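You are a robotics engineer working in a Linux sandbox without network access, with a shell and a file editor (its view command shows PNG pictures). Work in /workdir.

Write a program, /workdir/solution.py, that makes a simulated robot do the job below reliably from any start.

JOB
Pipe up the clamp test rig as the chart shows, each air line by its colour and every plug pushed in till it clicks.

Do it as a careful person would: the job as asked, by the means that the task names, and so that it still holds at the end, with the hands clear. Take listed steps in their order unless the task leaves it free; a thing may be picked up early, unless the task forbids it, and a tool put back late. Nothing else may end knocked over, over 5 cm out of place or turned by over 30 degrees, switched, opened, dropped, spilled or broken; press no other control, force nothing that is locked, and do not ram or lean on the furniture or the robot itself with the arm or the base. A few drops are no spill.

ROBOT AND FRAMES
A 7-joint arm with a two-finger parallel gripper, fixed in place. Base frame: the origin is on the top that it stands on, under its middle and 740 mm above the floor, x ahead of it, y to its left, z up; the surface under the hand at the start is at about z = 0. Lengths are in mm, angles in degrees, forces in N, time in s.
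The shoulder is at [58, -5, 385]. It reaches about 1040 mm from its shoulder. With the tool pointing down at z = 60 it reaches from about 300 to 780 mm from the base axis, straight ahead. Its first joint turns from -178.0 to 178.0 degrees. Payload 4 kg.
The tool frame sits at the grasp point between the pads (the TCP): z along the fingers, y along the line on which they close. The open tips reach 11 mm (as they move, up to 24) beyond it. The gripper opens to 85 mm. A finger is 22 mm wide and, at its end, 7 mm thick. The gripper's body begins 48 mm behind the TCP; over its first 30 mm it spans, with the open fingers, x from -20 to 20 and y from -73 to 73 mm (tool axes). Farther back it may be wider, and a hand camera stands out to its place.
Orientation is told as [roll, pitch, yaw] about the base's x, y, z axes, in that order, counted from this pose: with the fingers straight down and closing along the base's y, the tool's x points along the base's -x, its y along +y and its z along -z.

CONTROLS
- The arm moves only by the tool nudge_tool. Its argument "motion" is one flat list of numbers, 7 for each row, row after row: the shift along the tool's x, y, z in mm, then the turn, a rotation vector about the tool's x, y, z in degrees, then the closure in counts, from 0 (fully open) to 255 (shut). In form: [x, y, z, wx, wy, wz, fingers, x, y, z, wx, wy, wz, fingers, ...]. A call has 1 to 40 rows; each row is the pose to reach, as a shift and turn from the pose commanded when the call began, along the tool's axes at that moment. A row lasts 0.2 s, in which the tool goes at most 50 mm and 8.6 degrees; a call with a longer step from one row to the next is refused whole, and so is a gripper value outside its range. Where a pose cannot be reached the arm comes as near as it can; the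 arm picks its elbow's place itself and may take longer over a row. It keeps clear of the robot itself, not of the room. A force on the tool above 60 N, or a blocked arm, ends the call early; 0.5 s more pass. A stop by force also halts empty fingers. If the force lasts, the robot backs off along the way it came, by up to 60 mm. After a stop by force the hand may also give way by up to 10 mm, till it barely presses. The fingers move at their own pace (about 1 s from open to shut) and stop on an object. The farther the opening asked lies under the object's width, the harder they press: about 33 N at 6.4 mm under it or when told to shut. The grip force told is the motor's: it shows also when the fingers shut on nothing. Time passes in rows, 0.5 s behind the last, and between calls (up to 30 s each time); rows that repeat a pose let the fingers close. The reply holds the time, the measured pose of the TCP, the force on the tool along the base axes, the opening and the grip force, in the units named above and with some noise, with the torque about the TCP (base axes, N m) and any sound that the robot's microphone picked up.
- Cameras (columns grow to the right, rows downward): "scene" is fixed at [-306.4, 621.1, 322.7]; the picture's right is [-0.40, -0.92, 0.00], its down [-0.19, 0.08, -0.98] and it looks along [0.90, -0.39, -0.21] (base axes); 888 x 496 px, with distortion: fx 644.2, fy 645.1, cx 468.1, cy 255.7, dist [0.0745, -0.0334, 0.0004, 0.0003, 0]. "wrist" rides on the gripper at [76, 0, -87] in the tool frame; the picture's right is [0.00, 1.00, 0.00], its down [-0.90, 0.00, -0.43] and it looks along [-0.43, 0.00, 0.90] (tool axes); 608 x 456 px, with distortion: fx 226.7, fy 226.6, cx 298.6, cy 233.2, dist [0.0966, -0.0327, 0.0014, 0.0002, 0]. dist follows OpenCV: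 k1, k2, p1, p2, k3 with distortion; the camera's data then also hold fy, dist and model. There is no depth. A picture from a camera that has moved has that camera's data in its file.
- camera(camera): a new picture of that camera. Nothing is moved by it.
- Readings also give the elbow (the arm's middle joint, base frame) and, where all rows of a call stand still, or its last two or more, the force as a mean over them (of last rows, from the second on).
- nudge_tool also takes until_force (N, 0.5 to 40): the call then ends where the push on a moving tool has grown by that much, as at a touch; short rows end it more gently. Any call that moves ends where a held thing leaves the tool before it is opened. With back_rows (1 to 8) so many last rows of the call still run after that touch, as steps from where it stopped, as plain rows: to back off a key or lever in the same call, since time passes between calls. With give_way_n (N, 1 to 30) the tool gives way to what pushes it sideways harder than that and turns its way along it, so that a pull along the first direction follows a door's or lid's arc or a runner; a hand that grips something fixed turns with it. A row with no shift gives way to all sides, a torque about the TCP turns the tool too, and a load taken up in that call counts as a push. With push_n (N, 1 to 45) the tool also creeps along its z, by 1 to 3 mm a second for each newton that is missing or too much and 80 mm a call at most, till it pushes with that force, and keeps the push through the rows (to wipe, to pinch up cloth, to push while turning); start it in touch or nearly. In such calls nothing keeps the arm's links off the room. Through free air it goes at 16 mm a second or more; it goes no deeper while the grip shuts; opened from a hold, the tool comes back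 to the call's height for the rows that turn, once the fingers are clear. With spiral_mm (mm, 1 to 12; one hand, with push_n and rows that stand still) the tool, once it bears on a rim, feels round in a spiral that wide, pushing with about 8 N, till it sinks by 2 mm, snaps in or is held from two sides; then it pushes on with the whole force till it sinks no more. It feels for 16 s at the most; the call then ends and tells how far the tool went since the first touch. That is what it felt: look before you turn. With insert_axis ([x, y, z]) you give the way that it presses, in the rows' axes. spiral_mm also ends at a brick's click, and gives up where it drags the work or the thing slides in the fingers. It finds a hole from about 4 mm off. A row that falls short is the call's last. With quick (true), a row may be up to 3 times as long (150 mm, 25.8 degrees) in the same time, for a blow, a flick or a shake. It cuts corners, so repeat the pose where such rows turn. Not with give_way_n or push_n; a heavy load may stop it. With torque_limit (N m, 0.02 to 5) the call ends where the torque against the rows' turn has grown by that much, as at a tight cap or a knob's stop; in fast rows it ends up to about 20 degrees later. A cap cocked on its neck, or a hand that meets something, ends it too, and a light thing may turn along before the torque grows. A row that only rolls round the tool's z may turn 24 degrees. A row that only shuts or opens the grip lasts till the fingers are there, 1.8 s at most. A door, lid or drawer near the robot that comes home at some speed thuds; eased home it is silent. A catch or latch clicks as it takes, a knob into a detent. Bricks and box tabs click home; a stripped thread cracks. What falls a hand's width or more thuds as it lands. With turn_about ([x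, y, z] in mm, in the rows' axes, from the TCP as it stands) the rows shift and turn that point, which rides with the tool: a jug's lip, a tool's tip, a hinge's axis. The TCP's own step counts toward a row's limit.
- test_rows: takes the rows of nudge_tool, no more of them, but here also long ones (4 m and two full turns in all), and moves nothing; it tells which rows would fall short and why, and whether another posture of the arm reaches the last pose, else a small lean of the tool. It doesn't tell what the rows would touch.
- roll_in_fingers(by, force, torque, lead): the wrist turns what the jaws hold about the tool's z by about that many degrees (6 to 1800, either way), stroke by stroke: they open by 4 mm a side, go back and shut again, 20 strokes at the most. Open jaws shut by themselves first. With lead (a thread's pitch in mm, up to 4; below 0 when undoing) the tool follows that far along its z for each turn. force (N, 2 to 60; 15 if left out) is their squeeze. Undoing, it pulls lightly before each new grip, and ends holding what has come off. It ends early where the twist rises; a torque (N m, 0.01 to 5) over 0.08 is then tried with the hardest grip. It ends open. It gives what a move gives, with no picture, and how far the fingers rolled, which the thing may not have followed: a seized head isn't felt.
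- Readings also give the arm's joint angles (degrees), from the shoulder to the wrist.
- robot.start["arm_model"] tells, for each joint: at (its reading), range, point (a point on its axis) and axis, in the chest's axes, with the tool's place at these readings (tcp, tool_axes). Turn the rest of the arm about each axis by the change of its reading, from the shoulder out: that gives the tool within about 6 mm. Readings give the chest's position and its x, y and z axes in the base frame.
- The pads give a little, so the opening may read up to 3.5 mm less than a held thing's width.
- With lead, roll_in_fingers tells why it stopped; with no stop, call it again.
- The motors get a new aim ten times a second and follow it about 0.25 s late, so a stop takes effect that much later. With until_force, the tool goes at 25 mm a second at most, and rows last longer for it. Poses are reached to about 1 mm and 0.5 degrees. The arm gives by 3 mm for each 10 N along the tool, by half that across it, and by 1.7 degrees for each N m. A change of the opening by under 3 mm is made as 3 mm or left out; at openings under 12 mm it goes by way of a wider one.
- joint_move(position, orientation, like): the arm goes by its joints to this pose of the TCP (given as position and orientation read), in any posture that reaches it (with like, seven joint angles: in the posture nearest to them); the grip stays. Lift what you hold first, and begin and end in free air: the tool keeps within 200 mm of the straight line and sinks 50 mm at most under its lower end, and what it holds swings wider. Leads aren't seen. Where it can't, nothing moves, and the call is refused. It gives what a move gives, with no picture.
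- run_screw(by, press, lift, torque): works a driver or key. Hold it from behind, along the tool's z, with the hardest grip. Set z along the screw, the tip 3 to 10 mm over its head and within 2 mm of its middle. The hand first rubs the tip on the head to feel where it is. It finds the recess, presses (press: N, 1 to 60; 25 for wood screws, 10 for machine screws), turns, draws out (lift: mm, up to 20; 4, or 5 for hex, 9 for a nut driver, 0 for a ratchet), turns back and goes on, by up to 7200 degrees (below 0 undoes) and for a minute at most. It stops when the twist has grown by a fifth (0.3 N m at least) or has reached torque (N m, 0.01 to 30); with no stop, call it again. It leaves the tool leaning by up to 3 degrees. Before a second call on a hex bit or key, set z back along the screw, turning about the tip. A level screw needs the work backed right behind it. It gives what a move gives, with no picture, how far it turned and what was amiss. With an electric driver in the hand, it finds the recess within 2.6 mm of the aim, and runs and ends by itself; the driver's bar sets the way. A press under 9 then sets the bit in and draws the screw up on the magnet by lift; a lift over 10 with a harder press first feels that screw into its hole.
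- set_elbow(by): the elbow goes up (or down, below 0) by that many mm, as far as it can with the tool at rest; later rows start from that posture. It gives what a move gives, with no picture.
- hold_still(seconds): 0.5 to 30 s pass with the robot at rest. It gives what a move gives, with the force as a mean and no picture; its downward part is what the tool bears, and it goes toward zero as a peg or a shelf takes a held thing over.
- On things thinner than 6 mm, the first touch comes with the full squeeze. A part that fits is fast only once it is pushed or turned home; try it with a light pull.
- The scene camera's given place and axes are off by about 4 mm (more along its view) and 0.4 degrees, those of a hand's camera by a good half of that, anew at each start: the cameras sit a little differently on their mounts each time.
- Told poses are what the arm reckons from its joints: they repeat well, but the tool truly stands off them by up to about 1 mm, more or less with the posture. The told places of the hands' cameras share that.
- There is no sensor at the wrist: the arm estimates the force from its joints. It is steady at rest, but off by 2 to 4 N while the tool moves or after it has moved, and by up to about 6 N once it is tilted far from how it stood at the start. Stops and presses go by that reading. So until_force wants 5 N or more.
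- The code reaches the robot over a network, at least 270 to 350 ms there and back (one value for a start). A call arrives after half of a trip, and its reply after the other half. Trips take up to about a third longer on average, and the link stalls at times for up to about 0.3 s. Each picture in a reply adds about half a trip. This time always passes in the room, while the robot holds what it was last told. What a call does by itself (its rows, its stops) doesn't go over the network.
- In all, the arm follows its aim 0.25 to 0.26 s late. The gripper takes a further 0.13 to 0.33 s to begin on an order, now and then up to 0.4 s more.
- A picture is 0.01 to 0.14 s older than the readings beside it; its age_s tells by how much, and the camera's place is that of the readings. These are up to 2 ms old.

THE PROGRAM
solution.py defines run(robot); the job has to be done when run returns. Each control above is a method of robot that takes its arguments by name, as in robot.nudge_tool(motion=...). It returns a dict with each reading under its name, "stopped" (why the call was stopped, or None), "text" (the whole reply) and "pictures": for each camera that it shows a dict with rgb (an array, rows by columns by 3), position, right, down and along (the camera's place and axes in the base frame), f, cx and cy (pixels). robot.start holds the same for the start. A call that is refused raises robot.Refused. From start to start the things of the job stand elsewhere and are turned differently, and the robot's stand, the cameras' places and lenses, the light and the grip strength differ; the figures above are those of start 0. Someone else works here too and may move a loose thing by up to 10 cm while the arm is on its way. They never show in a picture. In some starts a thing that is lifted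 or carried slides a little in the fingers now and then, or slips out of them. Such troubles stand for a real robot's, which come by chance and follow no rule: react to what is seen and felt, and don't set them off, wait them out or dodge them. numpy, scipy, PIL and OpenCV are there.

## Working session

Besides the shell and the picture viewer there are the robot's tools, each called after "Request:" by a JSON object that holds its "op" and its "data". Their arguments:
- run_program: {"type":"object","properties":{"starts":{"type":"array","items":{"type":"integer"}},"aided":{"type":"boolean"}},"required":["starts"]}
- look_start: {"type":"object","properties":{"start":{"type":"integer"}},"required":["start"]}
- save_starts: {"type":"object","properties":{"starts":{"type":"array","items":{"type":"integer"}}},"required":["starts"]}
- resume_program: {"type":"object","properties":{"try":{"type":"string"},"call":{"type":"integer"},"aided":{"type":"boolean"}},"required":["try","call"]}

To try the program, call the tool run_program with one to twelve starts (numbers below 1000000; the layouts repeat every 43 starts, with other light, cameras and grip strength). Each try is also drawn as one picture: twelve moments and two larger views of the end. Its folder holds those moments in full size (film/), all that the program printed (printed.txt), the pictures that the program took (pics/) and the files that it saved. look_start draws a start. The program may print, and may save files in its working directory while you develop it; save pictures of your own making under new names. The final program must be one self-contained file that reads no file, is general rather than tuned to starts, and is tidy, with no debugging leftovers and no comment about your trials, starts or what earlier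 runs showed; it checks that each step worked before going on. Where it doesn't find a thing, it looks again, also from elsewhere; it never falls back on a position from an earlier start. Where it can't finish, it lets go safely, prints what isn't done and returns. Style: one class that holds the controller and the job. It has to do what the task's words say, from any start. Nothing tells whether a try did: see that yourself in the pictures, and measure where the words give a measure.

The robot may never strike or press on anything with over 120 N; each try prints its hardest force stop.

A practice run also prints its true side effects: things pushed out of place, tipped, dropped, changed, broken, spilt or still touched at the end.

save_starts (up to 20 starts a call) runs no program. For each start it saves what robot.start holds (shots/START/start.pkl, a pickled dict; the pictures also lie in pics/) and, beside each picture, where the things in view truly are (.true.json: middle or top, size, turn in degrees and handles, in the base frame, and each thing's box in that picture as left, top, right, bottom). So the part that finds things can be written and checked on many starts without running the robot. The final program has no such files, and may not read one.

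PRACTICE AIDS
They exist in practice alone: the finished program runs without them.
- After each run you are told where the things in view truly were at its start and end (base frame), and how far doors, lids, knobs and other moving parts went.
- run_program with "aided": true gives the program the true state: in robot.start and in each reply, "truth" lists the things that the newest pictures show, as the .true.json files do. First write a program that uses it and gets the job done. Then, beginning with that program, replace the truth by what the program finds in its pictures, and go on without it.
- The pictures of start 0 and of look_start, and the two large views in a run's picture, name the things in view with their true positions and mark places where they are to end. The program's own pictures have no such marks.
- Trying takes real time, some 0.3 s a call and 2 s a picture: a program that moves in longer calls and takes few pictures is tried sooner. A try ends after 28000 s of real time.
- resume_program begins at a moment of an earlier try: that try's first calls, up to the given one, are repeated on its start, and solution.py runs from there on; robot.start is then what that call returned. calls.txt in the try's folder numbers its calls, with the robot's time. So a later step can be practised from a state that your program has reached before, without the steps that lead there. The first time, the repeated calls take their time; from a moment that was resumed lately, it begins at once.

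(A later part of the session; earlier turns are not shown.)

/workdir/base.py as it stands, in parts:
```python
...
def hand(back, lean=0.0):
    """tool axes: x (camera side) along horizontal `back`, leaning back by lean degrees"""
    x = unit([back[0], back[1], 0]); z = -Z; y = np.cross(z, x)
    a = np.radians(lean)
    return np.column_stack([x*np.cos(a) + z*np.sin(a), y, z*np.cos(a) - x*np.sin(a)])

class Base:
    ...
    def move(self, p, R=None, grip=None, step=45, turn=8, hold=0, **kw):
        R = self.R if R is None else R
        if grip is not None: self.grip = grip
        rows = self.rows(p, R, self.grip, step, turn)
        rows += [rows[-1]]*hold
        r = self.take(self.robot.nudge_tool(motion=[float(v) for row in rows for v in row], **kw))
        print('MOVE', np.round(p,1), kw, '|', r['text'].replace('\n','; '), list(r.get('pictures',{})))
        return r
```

```bash
cd /workdir; ls runs/004_start0 runs/004_start0/pics; cut -c1-520 runs/004_start0/printed.txt | sed 's/chest position.*//' | head -20; cat runs/004_start0/calls.txt | head -8 | cut -c1-200
cat > mont.py <<'EOF'
import sys, numpy as np, cv2
from PIL import Image
# mont.py out cols scale files...
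out, cols, sc = sys.argv[1], int(sys.argv[2]), float(sys.argv[3])
ims=[]
for f in sys.argv[4:]:
    im=np.array(Image.open(f).convert('RGB'))
    im=cv2.resize(im,None,fx=sc,fy=sc,interpolation=cv2.INTER_AREA if sc<1 else cv2.INTER_CUBIC)
    im=np.clip(im*1.35,0,255).astype(np.uint8)
    cv2.putText(im,f.split('/')[-1][:-4],(5,im.shape[0]-8),0,0.6,(255,255,0),1)
    ims.append(im)
h=max(i.shape[0] for i in ims); w=max(i.shape[1] for i in ims)
ims=[np.pad(i,((0,h-i.shape[0]),(0,w-i.shape[1]),(0,0))) for i in ims]
while len(ims)%cols: ims.append(np.zeros_like(ims[0]))
Image.fromarray(np.vstack([np.hstack(ims[i:i+cols]) for i in range(0,len(ims),cols)])).save(out)
EOF
python3 mont.py view/m.png 3 1 $(ls runs/004_start0/pics/*wrist.png | tail -n +2 | head -9)
```

```text
runs/004_start0:
calls.txt
film
film.png
pics
printed.txt
solution.py

runs/004_start0/pics:
000_scene.json
000_scene.png
000_wrist.json
000_wrist.png
004_wrist.json
004_wrist.png
006_wrist.json
006_wrist.png
009_wrist.json
009_wrist.png
011_wrist.json
011_wrist.png
013_wrist.json
013_wrist.png
016_wrist.json
016_wrist.png
018_wrist.json
018_wrist.png
019_scene.json
019_scene.png
022_wrist.json
022_wrist.png
025_wrist.json
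025_wrist.png
027_wrist.json
027_wrist.png
dict_keys(['stopped', 'text', 'time', 'position', 'orientation', 'ft_force', 'ft_torque', 'gripper_width', 'gripper_force', 'joint angles', 'elbow', '
MOVE [520 300 340] {} | time: 2.5; position: [520.0, 299.0, 341.1]; orientation: [0.0, 0.0, -1.1]; ft_force: [-0.4, -1.9, -0.4]; ft_torque: [0.16, -0.08, 0.03]; gripper_width: 85.3; gripper_force: 0.1; joint angles: [9.8, 43.8, -49.2, 67.5, 31.9, 81.9, 124.2]; elbow: [345.0, 41.0, 692.0]; joints allow a turn about the tool's z of: [350.0, -60.0]; 
dict_keys(['stopped', 'text', 'time', 'position', 'orientation', 'ft_force', 'ft_torque', 'gripper_width', 'gripper_force', 'joint angles', 'elbow', "joints allow a turn about the tool's z of", '
MOVE [520 300 300] {} | time: 6.4; position: [520.2, 301.1, 298.6]; orientation: [0.0, 0.1, -89.9]; ft_force: [1.0, -1.4, -1.1]; ft_torque: [0.09, 0.12, 0.1]; gripper_width: 85.3; gripper_force: 0.1; joint angles: [18.9, 40.3, -26.9, 72.5, 17.9, 71.2, 44.1]; elbow: [318.0, 82.2, 706.9]; joints allow a turn about the tool's z of: [270.0, -150.0]; 
taken dict_keys(['stopped', 'text', 'taken', 'truth', 'pictures'])
MOVE [680 260 130] {} | time: 9.0; position: [679.4, 259.1, 130.8]; orientation: [0.0, -20.0, -90.1]; ft_force: [-1.0, -1.3, 0.7]; ft_torque: [0.11, -0.1, 0.03]; gripper_width: 85.3; gripper_force: 0.0; joint angles: [28.1, 77.7, -13.7, 23.0, 30.1, 91.2, 55.1]; elbow: [425.0, 189.1, 475.9]; joints allow a turn about the tool's z of: [240.0, -120.0]; 
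MOVE [500 260 130] {} | time: 11.4; position: [499.8, 260.0, 129.9]; orientation: [0.2, -20.0, -90.1]; ft_force: [-0.8, -2.9, 0.5]; ft_torque: [0.48, -0.02, 0.13]; gripper_width: 85.3; gripper_force: 0.1; joint angles: [31.0, 55.3, -16.5, 78.2, 31.4, 65.6, 30.1]; elbow: [359.2, 173.0, 626.0]; joints allow a turn about the tool's z of: [270.0, -160.0]; 
MOVE [330 260 130] {} | time: 13.7; position: [329.8, 260.4, 130.5]; orientation: [0.2, -19.9, -90.0]; ft_force: [-1.0, -2.0, -0.6]; ft_torque: [0.23, -0.1, 0.06]; gripper_width: 85.3; gripper_force: 0.1; joint angles: [41.9, 45.3, -17.6, 104.5, 29.9, 53.0, 11.0]; elbow: [286.0, 195.1, 682.1]; joints allow a turn about the tool's z of: [270.0, -200.0]; 
MOVE [330 240  70] {} | time: 15.6; position: [330.4, 239.8, 69.7]; orientation: [-0.3, -0.1, -90.0]; ft_force: [-0.4, -1.5, -0.4]; ft_torque: [0.13, -0.01, 0.13]; gripper_width: 85.3; gripper_force: 0.1; joint angles: [26.7, 46.8, -20.4, 122.4, 49.3, 19.4, 1.3]; elbow: [336.0, 132.0, 674.1]; joints allow a turn about the tool's z of: [290.0, -200.0]; 
MOVE [500 240  70] {} | time: 17.6; position: [499.2, 239.9, 69.6]; orientation: [-0.5, -0.1, -90.0]; ft_force: [-1.1, -2.5, 1.4]; ft_torque: [0.32, -0.07, 0.03]; gripper_width: 85.3; gripper_force: 0.0; joint angles: [9.6, 57.5, -31.6, 94.0, 41.7, 41.3, 28.1]; elbow: [409.0, 52.2, 613.0]; joints allow a turn about the tool's z of: [290.0, -170.0]; 
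MOVE [680 240  70] {} | time: 20.0; position: [681.1, 239.9, 71.5]; orientation: [0.4, 0.1, -90.0]; ft_force: [0.1, -2.4, -0.1]; ft_torque: [0.18, 0.0, 0.01]; gripper_width: 85.3; gripper_force: 0.2; joint angles: [8.9, 73.3, -35.7, 50.7, 38.2, 64.8, 51.3]; elbow: [457.9, 55.0, 509.1]; joints allow a turn about the tool's z of: [260.0, -130.0]; 
MOVE [552 308 150] {} | time: 22.5; position: [550.9, 307.6, 150.7]; orientation: [0.4, 0.0, -90.1]; ft_force: [-0.4, -1.4, -1.1]; ft_torque: [0.26, 0.02, -0.05]; gripper_width: 85.3; gripper_force: 0.1; joint angles: [14.3, 56.8, -36.1, 75.1, 35.4, 59.0, 33.9]; elbow: [401.1, 80.1, 618.0]; joints allow a turn about the tool's z of: [270.0, -160.0]; 
MOVE [545 308 100] {} | time: 25.7; position: [545.1, 308.0, 99.5]; orientation: [-0.1, 0.2, -0.5]; ft_force: [-0.7, -0.8, -1.2]; ft_torque: [0.14, -0.02, 0.19]; gripper_width: 35.6; gripper_force: 0.1; joint angles: [7.9, 67.9, -52.7, 76.4, 55.8, 63.0, 111.3]; elbow: [445.0, 44.8, 548.0]; joints allow a turn about the tool's z of: [360.0, -70.0]; 
MOVE [545 308  35] {} | time: 27.5; position: [544.3, 308.7, 34.7]; orientation: [-0.1, 0.3, -0.6]; ft_force: [-0.1, -1.2, -1.1]; ft_torque: [0.25, 0.0, -0.05]; gripper_width: 35.6; gripper_force: 0.0; joint angles: [9.3, 73.3, -48.9, 76.2, 59.0, 57.3, 109.6]; elbow: [458.0, 57.0, 509.9]; joints allow a turn about the tool's z of: [360.0, -70.0]; 
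MOVE [545 308   0] {'until_force': 6} | time: 29.7; position: [545.3, 307.7, 23.3]; orientation: [-0.1, 0.2, -0.6]; ft_force: [-0.6, -1.3, 1.0]; ft_torque: [0.12, 0.02, -0.05]; gripper_width: 35.6; gripper_force: 0.0; joint angles: [9.5, 74.3, -48.1, 76.0, 59.5, 56.3, 109.5]; elbow: [459.0, 59.0, 502.9]; joints allow a turn about the tool's z of: [360.0, -70.0]; 
{'stopped': None, 'text': 'would fall short: row 3, 4 (row 3: joint 7 at its end (1 is at the shoulder); short by 0.0 mm and 17.0 degrees; no clear posture reaches the last pose from here)', 'would fall short': 'row 3, 4 (row 3: joint 7 at its end (1 is at the shoulder); short by 0.0 mm and 17.0 degrees; no clear posture reaches the last pose from here)', 'truth': [{'name': 'blue air line', 'centre': [608.0, 245.0, 4.0], 'corners': [[773.0, 252.0, 8.0], [443.0, 238.0, 8.0], [443.0, 238.0, 8.0], [773.0, 252.0, 8.0]]
MOVE [545.3 307.7 123.3] {} | time: 31.8; position: [545.5, 307.5, 123.2]; orientation: [-0.1, 0.2, -0.6]; ft_force: [-0.1, -1.8, -1.0]; ft_torque: [0.21, 0.01, 0.0]; gripper_width: 35.6; gripper_force: 0.0; joint angles: [7.9, 65.2, -52.4, 76.2, 53.1, 64.2, 112.7]; elbow: [437.2, 44.0, 566.0]; joints allow a turn about the tool's z of: [360.0, -70.0]; 
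28.162283658981323
1 2.5 s nudge_tool
2 6.4 s nudge_tool
3 6.7 s camera
4 9.0 s nudge_tool
5 9.3 s camera
6 11.4 s nudge_tool
7 11.8 s camera
8 13.7 s nudge_tool
```

View /workdir/view/m.png

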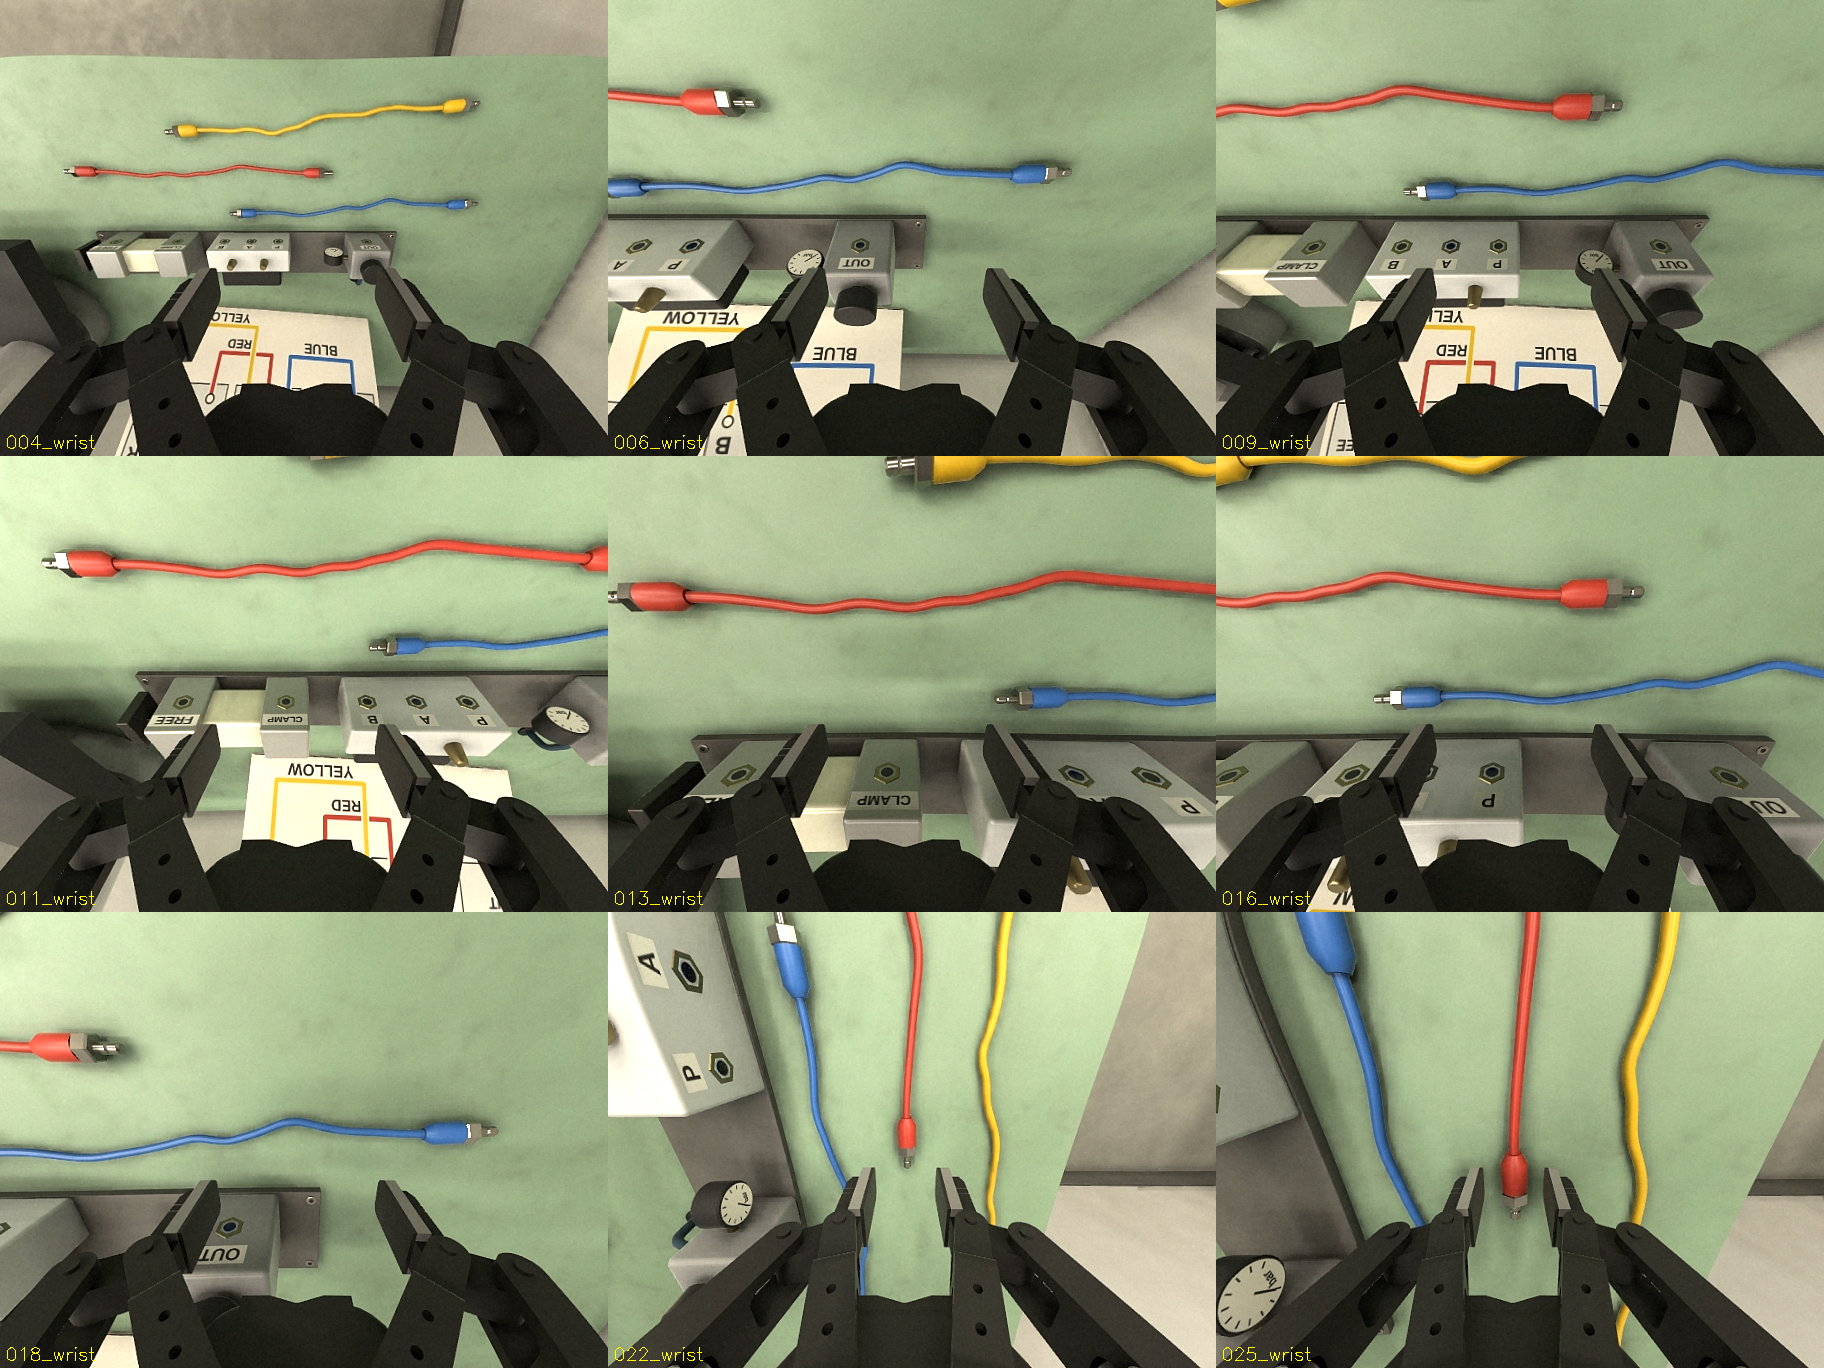

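```bash
cd /workdir; cat > vis.py <<'EOF'
import numpy as np, cv2, json, pickle
from PIL import Image
class View:
    def __init__(self, pic):
        self.rgb = np.asarray(pic['rgb'])
        self.pos = np.array(pic['position'], float)
        self.axes = np.array([pic['right'], pic['down'], pic['along']], float)
        self.K = np.array([[pic['f'], 0, pic['cx']], [0, pic.get('fy', pic['f']), pic['cy']], [0, 0, 1.0]])
        self.dist = np.array(pic.get('dist', np.zeros(5)), float)
    def project(self, P):
        q = (np.asarray(P, float) - self.pos) @ self.axes.T
        z = np.maximum(q[..., 2], 1e-6)
        x, y = q[..., 0]/z, q[..., 1]/z
        r2 = x*x + y*y
        k1, k2, p1, p2, k3 = self.dist
        g = 1 + r2*(k1 + r2*(k2 + r2*k3))
        u = (x*g + 2*p1*x*y + p2*(r2 + 2*x*x))*self.K[0,0] + self.K[0,2]
        v = (y*g + p1*(r2 + 2*y*y) + 2*p2*x*y)*self.K[1,1] + self.K[1,2]
        bad = (q[..., 2] < 1) | (r2 > 2.6)
        return np.stack([np.where(bad, -1e4, u), np.where(bad, -1e4, v)], -1)
    def rays(self, uv):
        uv = np.asarray(uv, float).reshape(-1, 1, 2)
        n = cv2.undistortPointsIter(uv, self.K, self.dist, None, None, (3, 40, 1e-6)).reshape(-1, 2)
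        d = np.c_[n, np.ones(len(n))] @ self.axes
        return d/np.linalg.norm(d, axis=1, keepdims=True)
    def warp(self, P):
        uv = self.project(P).astype(np.float32)
        return cv2.remap(self.rgb, uv[...,0], uv[...,1], cv2.INTER_CUBIC)
def loadpic(path):
    d = json.load(open(path[:-4]+'.json')); d['rgb'] = np.array(Image.open(path).convert('RGB')); return d
def load(path): return View(loadpic(path))
def tri(obs):
    A=np.zeros((3,3)); b=np.zeros(3)
    for v,uv in obs:
        d=v.rays([uv])[0]; M=np.eye(3)-np.outer(d,d); A+=M; b+=M@v.pos
    P=np.linalg.solve(A,b)
    return P,[np.round(v.project(P)-uv,1) for v,uv in obs]
EOF
python3 - <<'EOF'
from vis import *
V={k:load(f'runs/004_start0/pics/{k:03d}_wrist.png') for k in (4,6,9,11,13,16,18,22)}
obs={'OUT':[(6,(252,245)),(9,(443,246)),(16,(511,320)),(18,(230,315))],
'P':[(6,(84,246)),(9,(282,246)),(11,(465,247)),(13,(541,320)),(16,(275,316)),(22,(113,156))],
'A':[(6,(31,246)),(9,(234,246)),(11,(416,246)),(13,(466,319)),(22,(79,59))],
'B':[(9,(186,246)),(11,(368,246))],
'CL':[(9,(98,246)),(11,(286,246)),(13,(279,316))],
'FR':[(11,(183,246)),(13,(131,319))]}
for k,o in obs.items(): print(k,*tri([(V[i],np.array(uv,float)) for i,uv in o]))
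xs=np.arange(760,180,-0.33); zs=np.arange(125,-5,-0.33)
X,Zz=np.meshgrid(xs,zs)
ims=[V[k].warp(np.stack([X,np.full_like(X,191.0),Zz],-1)) for k in (4,9,11)]
Image.fromarray(np.clip(np.vstack(ims)*1.3,0,255).astype(np.uint8)).save('view/z.png')
EOF
```

```text
OUT [635.53014545 199.15404086  40.55880312] [array([-0.4, -0.9]), array([ 0.7, -0.8]), array([-0.1,  1.8]), array([0.2, 0.7])]
P [485.60997511 198.76392032  40.03127609] [array([-0.3, -0.8]), array([ 0.3, -1.1]), array([ 1.3, -1.5]), array([0.8, 2.2]), array([1.5, 0.8]), array([-4.7, -3.4])]
A [440.62204376 198.8502044   39.98768755] [array([-0.3, -0.6]), array([ 0.9, -1. ]), array([-0.4, -0.8]), array([1.8, 1. ]), array([-5.2, -3.1])]
B [396.29364117 199.30451203  41.48699501] [array([-0. ,  0.1]), array([ 0. , -0.1])]
CL [318.0529464  198.15119161  39.73097765] [array([-0.2,  0.2]), array([-0.5, -0.7]), array([0.7, 0.9])]
FR [225.00676867 202.75318913  44.06055514] [array([ 0.1, -0.1]), array([-0.2,  0.2])]
```

View /workdir/view/z.png

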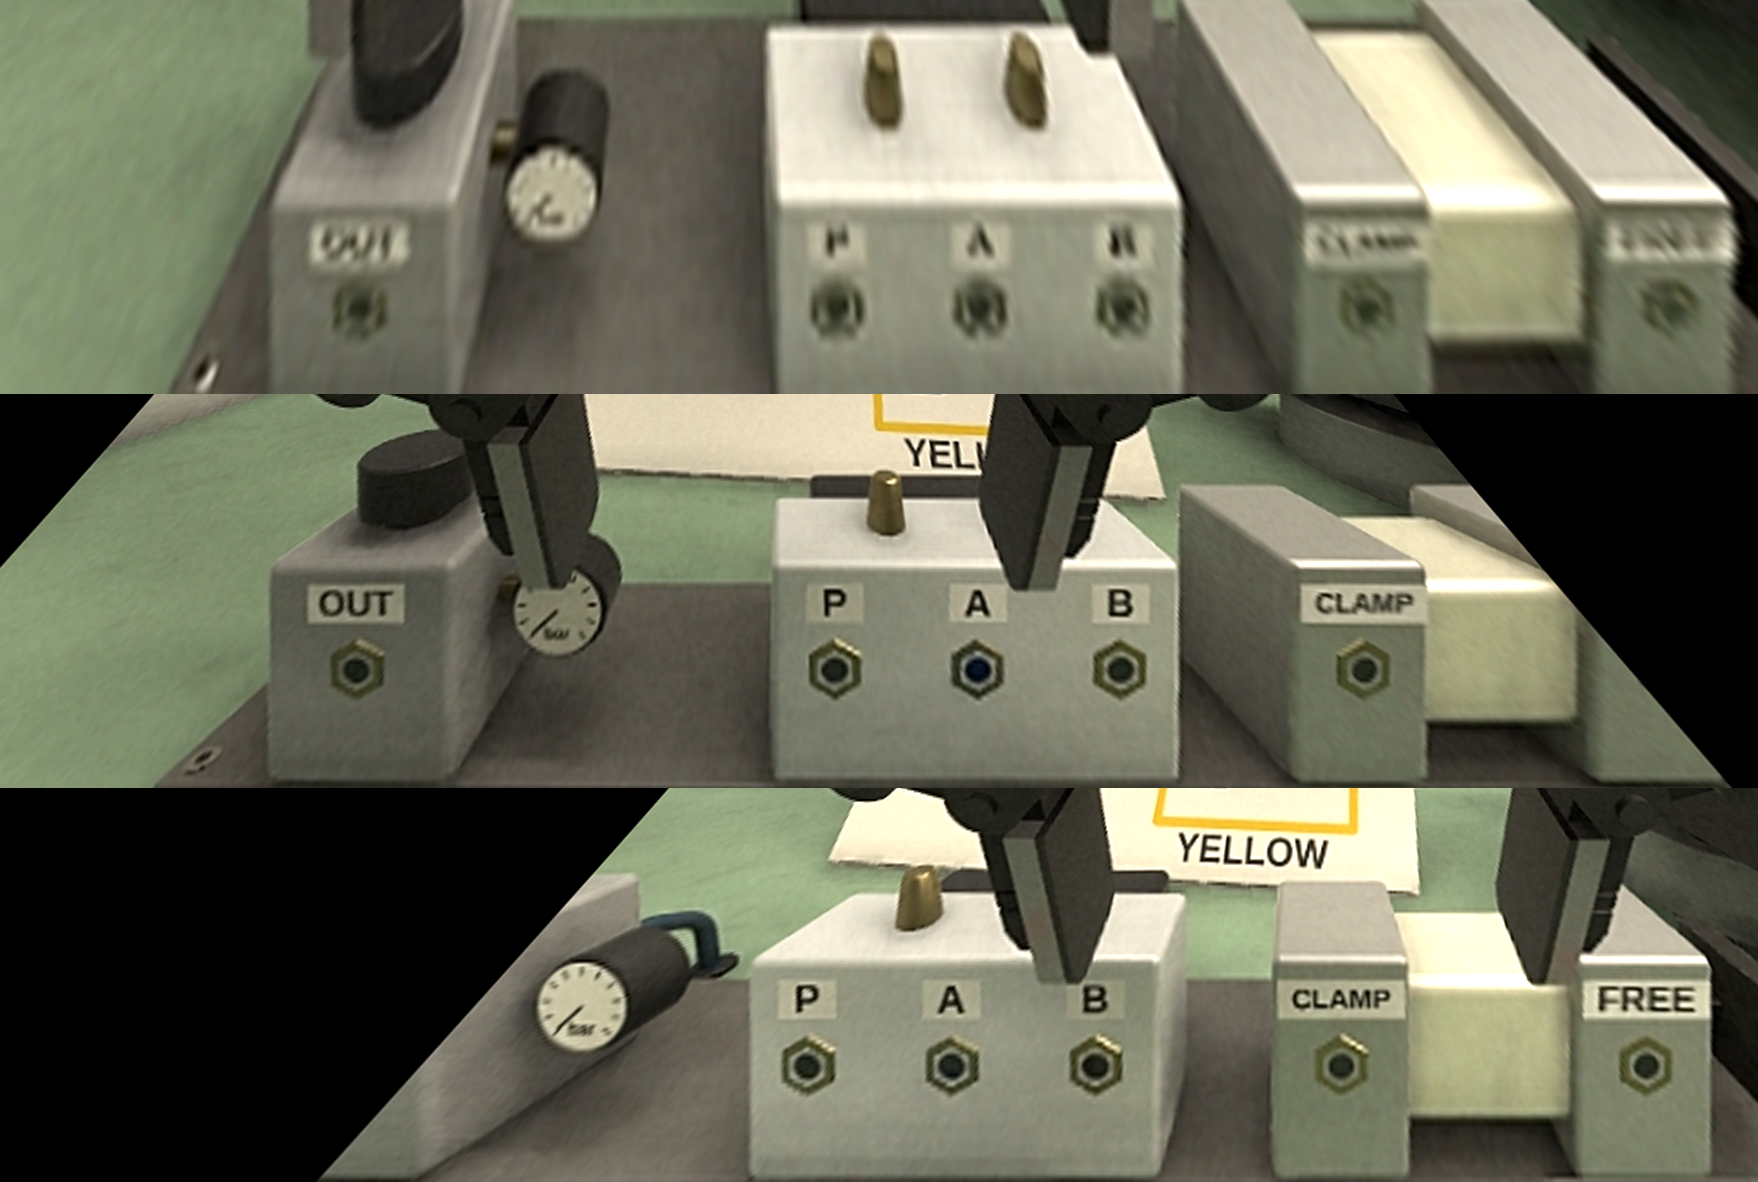

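```bash
cd /workdir; python3 - <<'EOF'
from vis import *
V={k:load(f'runs/004_start0/pics/{k:03d}_wrist.png') for k in (4,6,9,11,13,16,18,22,25,27)}
xs=np.arange(512,592,0.125); ys=np.arange(328,288,-0.125)
X,Y=np.meshgrid(xs,ys)
ims=[V[k].warp(np.stack([X,Y,np.full_like(X,8.0)],-1)) for k in (16,9,25,27)]
for im in ims:
    for x in range(0,640,80): cv2.line(im,(x,0),(x,15),(0,0,0),1)
    for y in range(0,320,40): cv2.line(im,(0,y),(15,y),(0,0,0),1)
Image.fromarray(np.clip(np.vstack([np.hstack(ims[:2]),np.hstack(ims[2:])])*1.3,0,255).astype(np.uint8)).save('view/z.png')
EOF
```

```text
(no output)
```

View /workdir/view/z.png

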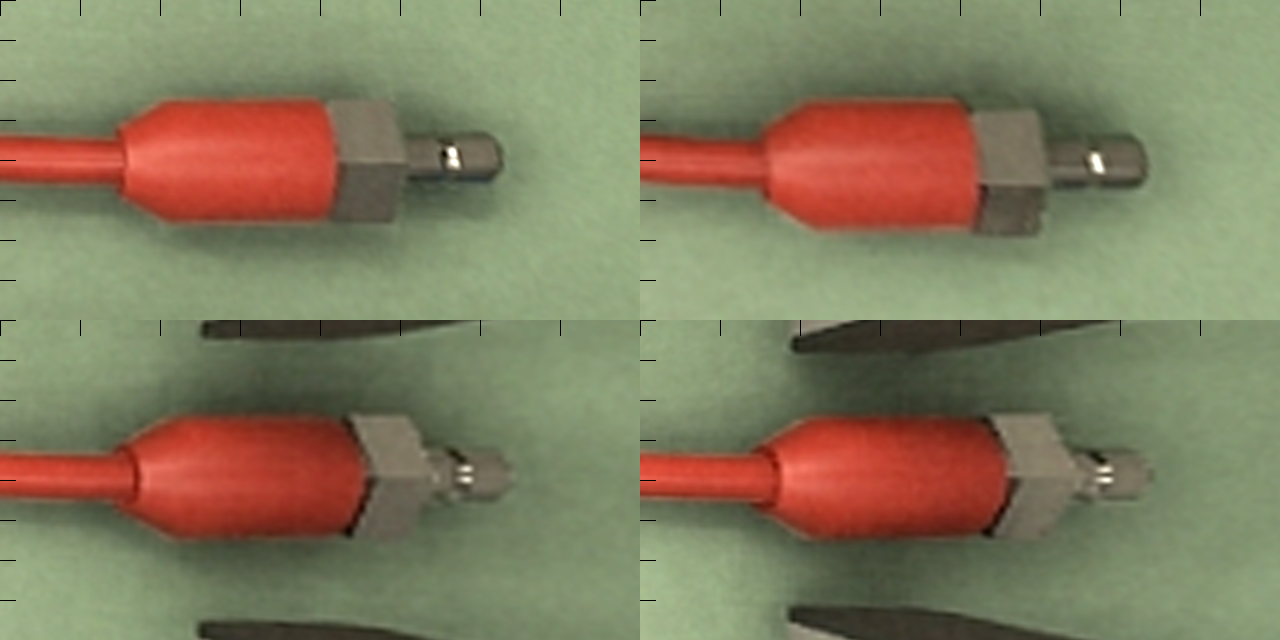

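```bash
cd /workdir; python3 - <<'EOF'
import re
s=open('base.py').read()
s=s.replace("""print('MOVE', np.round(p,1), kw, '|', r['text'].replace('\\n','; '), list(r.get('pictures',{})))""",
"""extra={k:v for k,v in r.items() if k not in ('text','time','position','orientation','ft_force','ft_torque','gripper_width','gripper_force','joint angles','elbow','chest position','chest axes','truth','pictures',"joints allow a turn about the tool's z of") and v is not None}
        print('MOVE', np.round(p,1), kw, '| t',r['time'],r['position'],r['orientation'],'F',r['ft_force'],'w',r['gripper_width'],r['gripper_force'],extra)""")
open('base.py','w').write(s)
EOF
cat base.py > solution.py; cat >> solution.py <<'EOF'

def plugs(robot, colour):
    t=robot.camera(camera='scene')['truth']
    out=[]
    line=[x for x in t if x['name']==colour+' air line'][0]
    for x in t:
        if x['name']==colour+' air plug':
            print(x)
            c=np.array(x['centre']); a=np.radians(x['yaw']+90); d=np.array([np.cos(a),np.sin(a),0])
            e=min((np.array(k) for k in line['corners']), key=lambda k:np.linalg.norm(k-c))
            if d@(c-e)<0: d=-d
            out.append((c,d))
    return out

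def pick(b, c, d):
    g=c-7*d
    b.move([b.p[0],b.p[1],max(b.p[2],130)])
    b.move([g[0],g[1],130], hand(-d), grip=160)
    b.move([g[0],g[1],40], hand(-d))
    b.move([g[0],g[1],26], hand(-d), step=8)
    b.move(b.p, grip=255, hold=3)
    b.robot.camera(camera='wrist')
    h=b.p[2]-c[2]
    b.move(b.p+[0,0,80], step=25)
    b.robot.camera(camera='wrist')
    return h

def insert(b, x, h, dz=0):
    R=hand([0,1])
    b.move([x,199+31+40,110],R, step=30, turn=6)
    b.robot.camera(camera='wrist')
    b.move([x,199+31+8,41+h+dz],R, step=20)
    b.move([x,199+31+8,41+h+dz],R, step=20)
    b.robot.camera(camera='wrist')
    for y in (0,-4,-8,-12,-16,-20):
        r=b.move([x,199+31+y,41+h+dz],R, step=2, until_force=25, hold=2)
        if r['stopped'] or 'click' in r['text']: print(r['text']);break
    b.robot.camera(camera='wrist')
    b.move(b.p+[0,4,0], step=1, until_force=8, hold=2)
    b.move(b.p, grip=160, hold=2)
    b.move(b.p+[0,0,70])
    b.robot.camera(camera='wrist')

def run(robot):
    b = Base(robot)
    b.move([520, 300, 340])
    c,d=max(plugs(robot,'red'), key=lambda p:p[0][0])
    h=pick(b,c,d)
    insert(b,440.5,h)
    c,d=min(plugs(robot,'red'), key=lambda p:p[0][2])
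    h=pick(b,c,d)
    insert(b,318,h)
    plugs(robot,'red')
EOF
```

```text
(no output)
```

Request:
{"op": "run_program", "data": {"starts": [0], "aided": true}}

```text
start 0: the program ran to its end; ended at 79 s after 51 calls; force stops 0; side effects: none; picture: runs/005_start0/film.png
truly, at the start (base frame, mm): blue air line middle [608.0, 245.0, 4.0]; blue air plug middle [795.0, 253.0, 8.0], turned -88.0 degrees; blue air plug middle [421.0, 237.0, 8.0], turned -88.0 degrees; red air line middle [365.0, 306.0, 4.0]; red air plug middle [552.0, 308.0, 8.0], turned -90.0 degrees; red air plug middle [178.0, 305.0, 8.0], turned -90.0 degrees; yellow air line middle [546.0, 382.0, 4.0]; yellow air plug middle [748.0, 398.0, 8.0], turned -86.0 degrees; yellow air plug middle [345.0, 366.0, 8.0], turned -86.0 degrees; piping chart middle [454.0, -87.0, 133.0], turned 174.0 degrees
truly, at the end (base frame, mm): blue air line middle [608.0, 245.0, 4.0]; blue air plug middle [795.0, 253.0, 8.0], turned -88.0 degrees; blue air plug middle [421.0, 237.0, 8.0], turned -88.0 degrees; red air line middle [382.0, 298.0, 4.0]; red air plug middle [566.0, 270.0, 8.0], turned -101.0 degrees; red air plug middle [195.0, 313.0, 8.0], turned -93.0 degrees; yellow air line middle [546.0, 382.0, 4.0]; yellow air plug middle [748.0, 398.0, 8.0], turned -86.0 degrees; yellow air plug middle [345.0, 366.0, 8.0], turned -86.0 degrees; piping chart middle [454.0, -87.0, 133.0], turned 174.0 degrees
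0.2, 0.1, -90.2] F [0.8, -1.7, -0.5] w 17.6 33.0 {}
MOVE [318.  238.   59.4] {} | t 59.5 [317.7, 238.0, 58.6] [0.3, -0.1, -89.8] F [-1.1, -2.2, 0.3] w 17.6 32.4 {}
MOVE [318.  230.   59.4] {'until_force': 25} | t 62.1 [318.3, 232.6, 59.8] [-0.1, 0.4, -90.2] F [-2.7, 2.0, 0.3] w 17.6 33.0 {'mean force': [-2.75, 2.07, 0.26]}
MOVE [318.  226.   59.4] {'until_force': 25} | t 64.1 [318.0, 232.5, 60.0] [0.1, 0.7, -89.8] F [-1.8, 11.5, -0.8] w 17.6 32.7 {'mean force': [-1.89, 11.37, -0.96]}
MOVE [318.  222.   59.4] {'until_force': 25} | t 66.5 [318.1, 231.8, 60.8] [0.1, 1.7, -89.5] F [-4.9, 28.2, -2.2] w 17.6 32.9 {'mean force': [-4.96, 28.12, -2.02]}
MOVE [318.  218.   59.4] {'until_force': 25} | t 69.2 [318.6, 231.7, 61.0] [0.5, 2.0, -89.9] F [-10.9, 29.5, -0.7] w 17.6 32.6 {'mean force': [-10.91, 29.63, -0.65]}
MOVE [318.  214.   59.4] {'until_force': 25} | t 72.7 [320.9, 228.0, 59.5] [0.7, 2.7, -89.9] F [-1.2, -3.0, -0.2] w 17.6 33.4 {'stopped': 'stopped in row 11: the arm was blocked; the commanded pose is now the measured one', 'mean force': [-11.73, 31.94, -0.38], 'stops so far': 1, 'stopped in row 11': 'the arm was blocked; the commanded pose is now the measured one'}
time: 72.7
position: [320.9, 228.0, 59.5]
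orientation: [0.7, 2.7, -89.9]
ft_force: [-1.2, -3.0, -0.2]
mean force: [-11.73, 31.94, -0.38]
ft_torque: [0.41, -0.03, -0.08]
gripper_width: 17.6
gripper_force: 33.4
joint angles: [35.0, 45.6, -6.2, 128.1, 33.7, 5.0, 17.4]
elbow: [309.1, 167.9, 680.0]
joints allow a turn about the tool's z of: [300.0, -200.0]
chest position: [-0.1, 0.2, 384.9]
chest axes: [[1.0, -0.0001, 0.0], [0.0001, 1.0, 0.0], [0.0, 0.0, 1.0]]
stops so far: 1
stopped in row 11: the arm was blocked; the commanded pose is now the measured one
MOVE [320.9 232.   59.5] {'until_force': 8} | t 75.2 [321.1, 231.6, 59.5] [0.7, 2.8, -89.9] F [-1.5, -2.0, -0.6] w 17.6 33.1 {'mean force': [-1.41, -2.19, -0.35], 'stops so far': 1}
MOVE [321.1 231.6  59.5] {} | t 77.2 [321.1, 231.6, 59.5] [0.7, 2.8, -89.9] F [-1.3, -2.1, -0.4] w 32.1 0.0 {'mean force': [-1.39, -2.06, -0.41], 'stops so far': 1}
MOVE [321.1 231.6 129.5] {} | t 78.4 [320.4, 232.1, 129.8] [0.9, 2.8, -89.9] F [-0.6, -2.1, -0.5] w 32.1 0.0 {'stops so far': 1}
{'name': 'red air plug', 'centre': [566.0, 270.0, 8.0], 'size': [18.0, 15.0, 48.0], 'yaw': -101.0, 'tilt': 90, 'foot_top_z': [-4.0, 19.0]}
{'name': 'red air plug', 'centre': [195.0, 313.0, 8.0], 'size': [18.0, 15.0, 48.0], 'yaw': -93.0, 'tilt': 90, 'foot_top_z': [-4.0, 19.0]}
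```

```bash
cd /workdir; grep -E "^(MOVE|\{)" runs/005_start0/printed.txt | cut -c1-330 | head -34; python3 mont.py view/m.png 3 1 $(ls runs/005_start0/pics/*wrist.png | tail -n +2 | head -9)
```

```text
MOVE [520 300 340] {} | t 1.7 [519.8, 300.2, 340.1] [-0.2, -0.1, 0.1] F [-0.3, -1.3, 0.6] w 85.3 0.0 {}
{'name': 'red air plug', 'centre': [552.0, 308.0, 8.0], 'size': [18.0, 15.0, 48.0], 'yaw': -90.0, 'tilt': 90, 'foot_top_z': [-4.0, 19.0]}
{'name': 'red air plug', 'centre': [178.0, 305.0, 8.0], 'size': [18.0, 15.0, 48.0], 'yaw': -90.0, 'tilt': 90, 'foot_top_z': [-4.0, 19.0]}
MOVE [519.8 300.2 340.1] {} | t 3.3 [519.6, 300.0, 340.0] [0.0, -0.1, 0.2] F [0.3, -1.8, 1.9] w 85.3 0.0 {'mean force': [0.32, -1.83, 1.86]}
MOVE [545. 308. 130.] {} | t 5.2 [545.0, 308.2, 129.8] [-0.2, 0.1, 0.2] F [-0.6, -1.0, -0.3] w 31.3 0.0 {}
MOVE [545. 308.  40.] {} | t 6.6 [545.3, 307.5, 40.3] [-0.1, -0.1, -0.3] F [0.5, -1.2, -0.1] w 31.3 0.1 {}
MOVE [545. 308.  26.] {} | t 7.8 [545.2, 308.3, 25.4] [-0.1, -0.1, 0.2] F [-0.3, -0.3, 0.9] w 31.3 0.0 {}
MOVE [545.2 308.3  25.4] {} | t 10.0 [545.2, 308.3, 25.8] [0.0, -0.1, 0.1] F [-0.1, -0.3, 1.2] w 17.6 33.3 {'mean force': [-0.24, -0.38, 1.11]}
MOVE [545.2 308.3 105.8] {} | t 12.1 [545.1, 307.5, 106.3] [0.3, 0.2, 0.1] F [-0.8, -0.2, -0.3] w 17.6 32.4 {}
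MOVE [440.5 270.  110. ] {} | t 16.6 [440.4, 270.0, 109.9] [0.2, 0.0, -90.0] F [0.6, -1.9, -0.5] w 17.6 32.8 {}
MOVE [440.5 238.   58.8] {} | t 18.6 [440.7, 237.9, 57.8] [0.1, 0.0, -90.0] F [0.0, -1.7, -0.2] w 17.6 32.9 {}
MOVE [440.5 238.   58.8] {} | t 19.6 [440.6, 238.4, 59.4] [0.2, 0.0, -89.9] F [-0.2, -0.5, -0.2] w 17.6 32.3 {}
MOVE [440.5 230.   58.8] {'until_force': 25} | t 22.4 [440.9, 231.2, 59.1] [-0.2, 0.3, -89.9] F [0.3, 1.5, -1.0] w 17.6 33.1 {'mean force': [0.3, 1.51, -0.93]}
MOVE [440.5 226.   58.8] {'until_force': 25} | t 24.2 [440.8, 231.1, 59.2] [0.1, 0.4, -89.9] F [0.0, 8.4, -0.3] w 17.6 32.2 {'mean force': [-0.03, 8.35, -0.42]}
MOVE [440.5 222.   58.8] {'until_force': 25} | t 26.3 [440.5, 230.9, 59.6] [0.4, 1.1, -89.8] F [0.5, 20.8, -4.9] w 17.6 32.5 {'mean force': [0.67, 20.87, -4.9]}
MOVE [440.5 218.   58.8] {'until_force': 25} | t 29.0 [440.3, 227.4, 61.8] [0.2, 1.1, -89.3] F [-0.9, 33.5, -1.9] w 17.6 32.6 {'mean force': [-0.85, 33.47, -1.69]}
MOVE [440.5 214.   58.8] {'until_force': 25} | t 31.6 [440.8, 214.5, 58.9] [-0.1, -0.2, -89.8] F [0.4, 32.9, -4.5] w 15.1 33.0 {'mean force': [0.2, 32.56, -3.82]}
MOVE [440.5 210.   58.8] {'until_force': 25} | t 33.4 [440.9, 214.3, 58.7] [0.2, -0.7, -89.8] F [-2.6, 36.0, -2.8] w 15.1 32.8 {'mean force': [-1.0, 36.24, -3.66]}
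MOVE [440.9 218.3  58.7] {'until_force': 8} | t 36.3 [441.1, 213.7, 58.1] [0.1, -1.6, -89.8] F [0.5, -0.9, -1.6] w 15.1 32.8 {'stopped': "stopped in row 7: the force on the tool changed by as much as was asked; the commanded pose now lies on the row's line, as far along as the tool got", 'mean force': [1.89, 33.61, -3.5], 'stopp
MOVE [441.1 213.7  58.1] {} | t 38.3 [441.0, 213.6, 58.0] [0.1, -1.6, -89.8] F [-1.0, -2.1, -2.0] w 32.1 0.0 {'mean force': [-0.68, -1.77, -1.81]}
MOVE [441.  213.6 128. ] {} | t 39.5 [441.1, 213.5, 128.9] [0.3, -1.6, -89.8] F [1.9, -3.4, 0.8] w 32.1 0.1 {}
{'name': 'red air plug', 'centre': [472.0, 232.0, 15.0], 'size': [18.0, 15.0, 48.0], 'yaw': -147.0, 'tilt': 87, 'foot_top_z': [2.0, 28.0]}
{'name': 'red air plug', 'centre': [165.0, 420.0, 8.0], 'size': [18.0, 15.0, 48.0], 'yaw': -99.0, 'tilt': 90, 'foot_top_z': [-4.0, 19.0]}
MOVE [441.1 213.5 130. ] {} | t 41.5 [441.2, 213.5, 129.4] [0.2, -1.6, -89.8] F [1.5, -2.3, 0.2] w 32.1 0.1 {}
MOVE [171.9 418.9 130. ] {} | t 45.0 [171.0, 419.1, 130.2] [0.2, 0.0, 171.0] F [0.5, -1.7, -1.3] w 32.1 0.1 {}
MOVE [171.9 418.9  40. ] {} | t 46.4 [172.1, 418.9, 39.6] [0.0, 0.1, 171.1] F [0.0, -3.0, 1.2] w 32.1 0.1 {}
MOVE [171.9 418.9  26. ] {} | t 47.7 [172.4, 419.4, 26.3] [0.0, 0.1, 171.1] F [-1.3, 0.2, 1.3] w 32.1 0.1 {}
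MOVE [172.4 419.4  26.3] {} | t 49.9 [172.4, 419.5, 26.4] [-0.1, 0.1, 171.1] F [-1.2, 0.3, 1.5] w 17.6 32.6 {'mean force': [-1.23, 0.18, 1.42]}
MOVE [172.4 419.5 106.4] {} | t 52.0 [172.2, 418.6, 106.5] [-0.1, 0.1, 171.1] F [-0.4, -0.5, -0.7] w 17.6 33.0 {}
MOVE [318 270 110] {} | t 56.6 [317.5, 269.6, 108.7] [-0.1, 0.2, -90.1] F [-0.5, -2.2, -0.3] w 17.6 32.9 {}
MOVE [318.  238.   59.4] {} | t 58.5 [318.4, 238.4, 59.9] [-0.2, 0.1, -90.2] F [0.8, -1.7, -0.5] w 17.6 33.0 {}
MOVE [318.  238.   59.4] {} | t 59.5 [317.7, 238.0, 58.6] [0.3, -0.1, -89.8] F [-1.1, -2.2, 0.3] w 17.6 32.4 {}
MOVE [318.  230.   59.4] {'until_force': 25} | t 62.1 [318.3, 232.6, 59.8] [-0.1, 0.4, -90.2] F [-2.7, 2.0, 0.3] w 17.6 33.0 {'mean force': [-2.75, 2.07, 0.26]}
MOVE [318.  226.   59.4] {'until_force': 25} | t 64.1 [318.0, 232.5, 60.0] [0.1, 0.7, -89.8] F [-1.8, 11.5, -0.8] w 17.6 32.7 {'mean force': [-1.89, 11.37, -0.96]}
```

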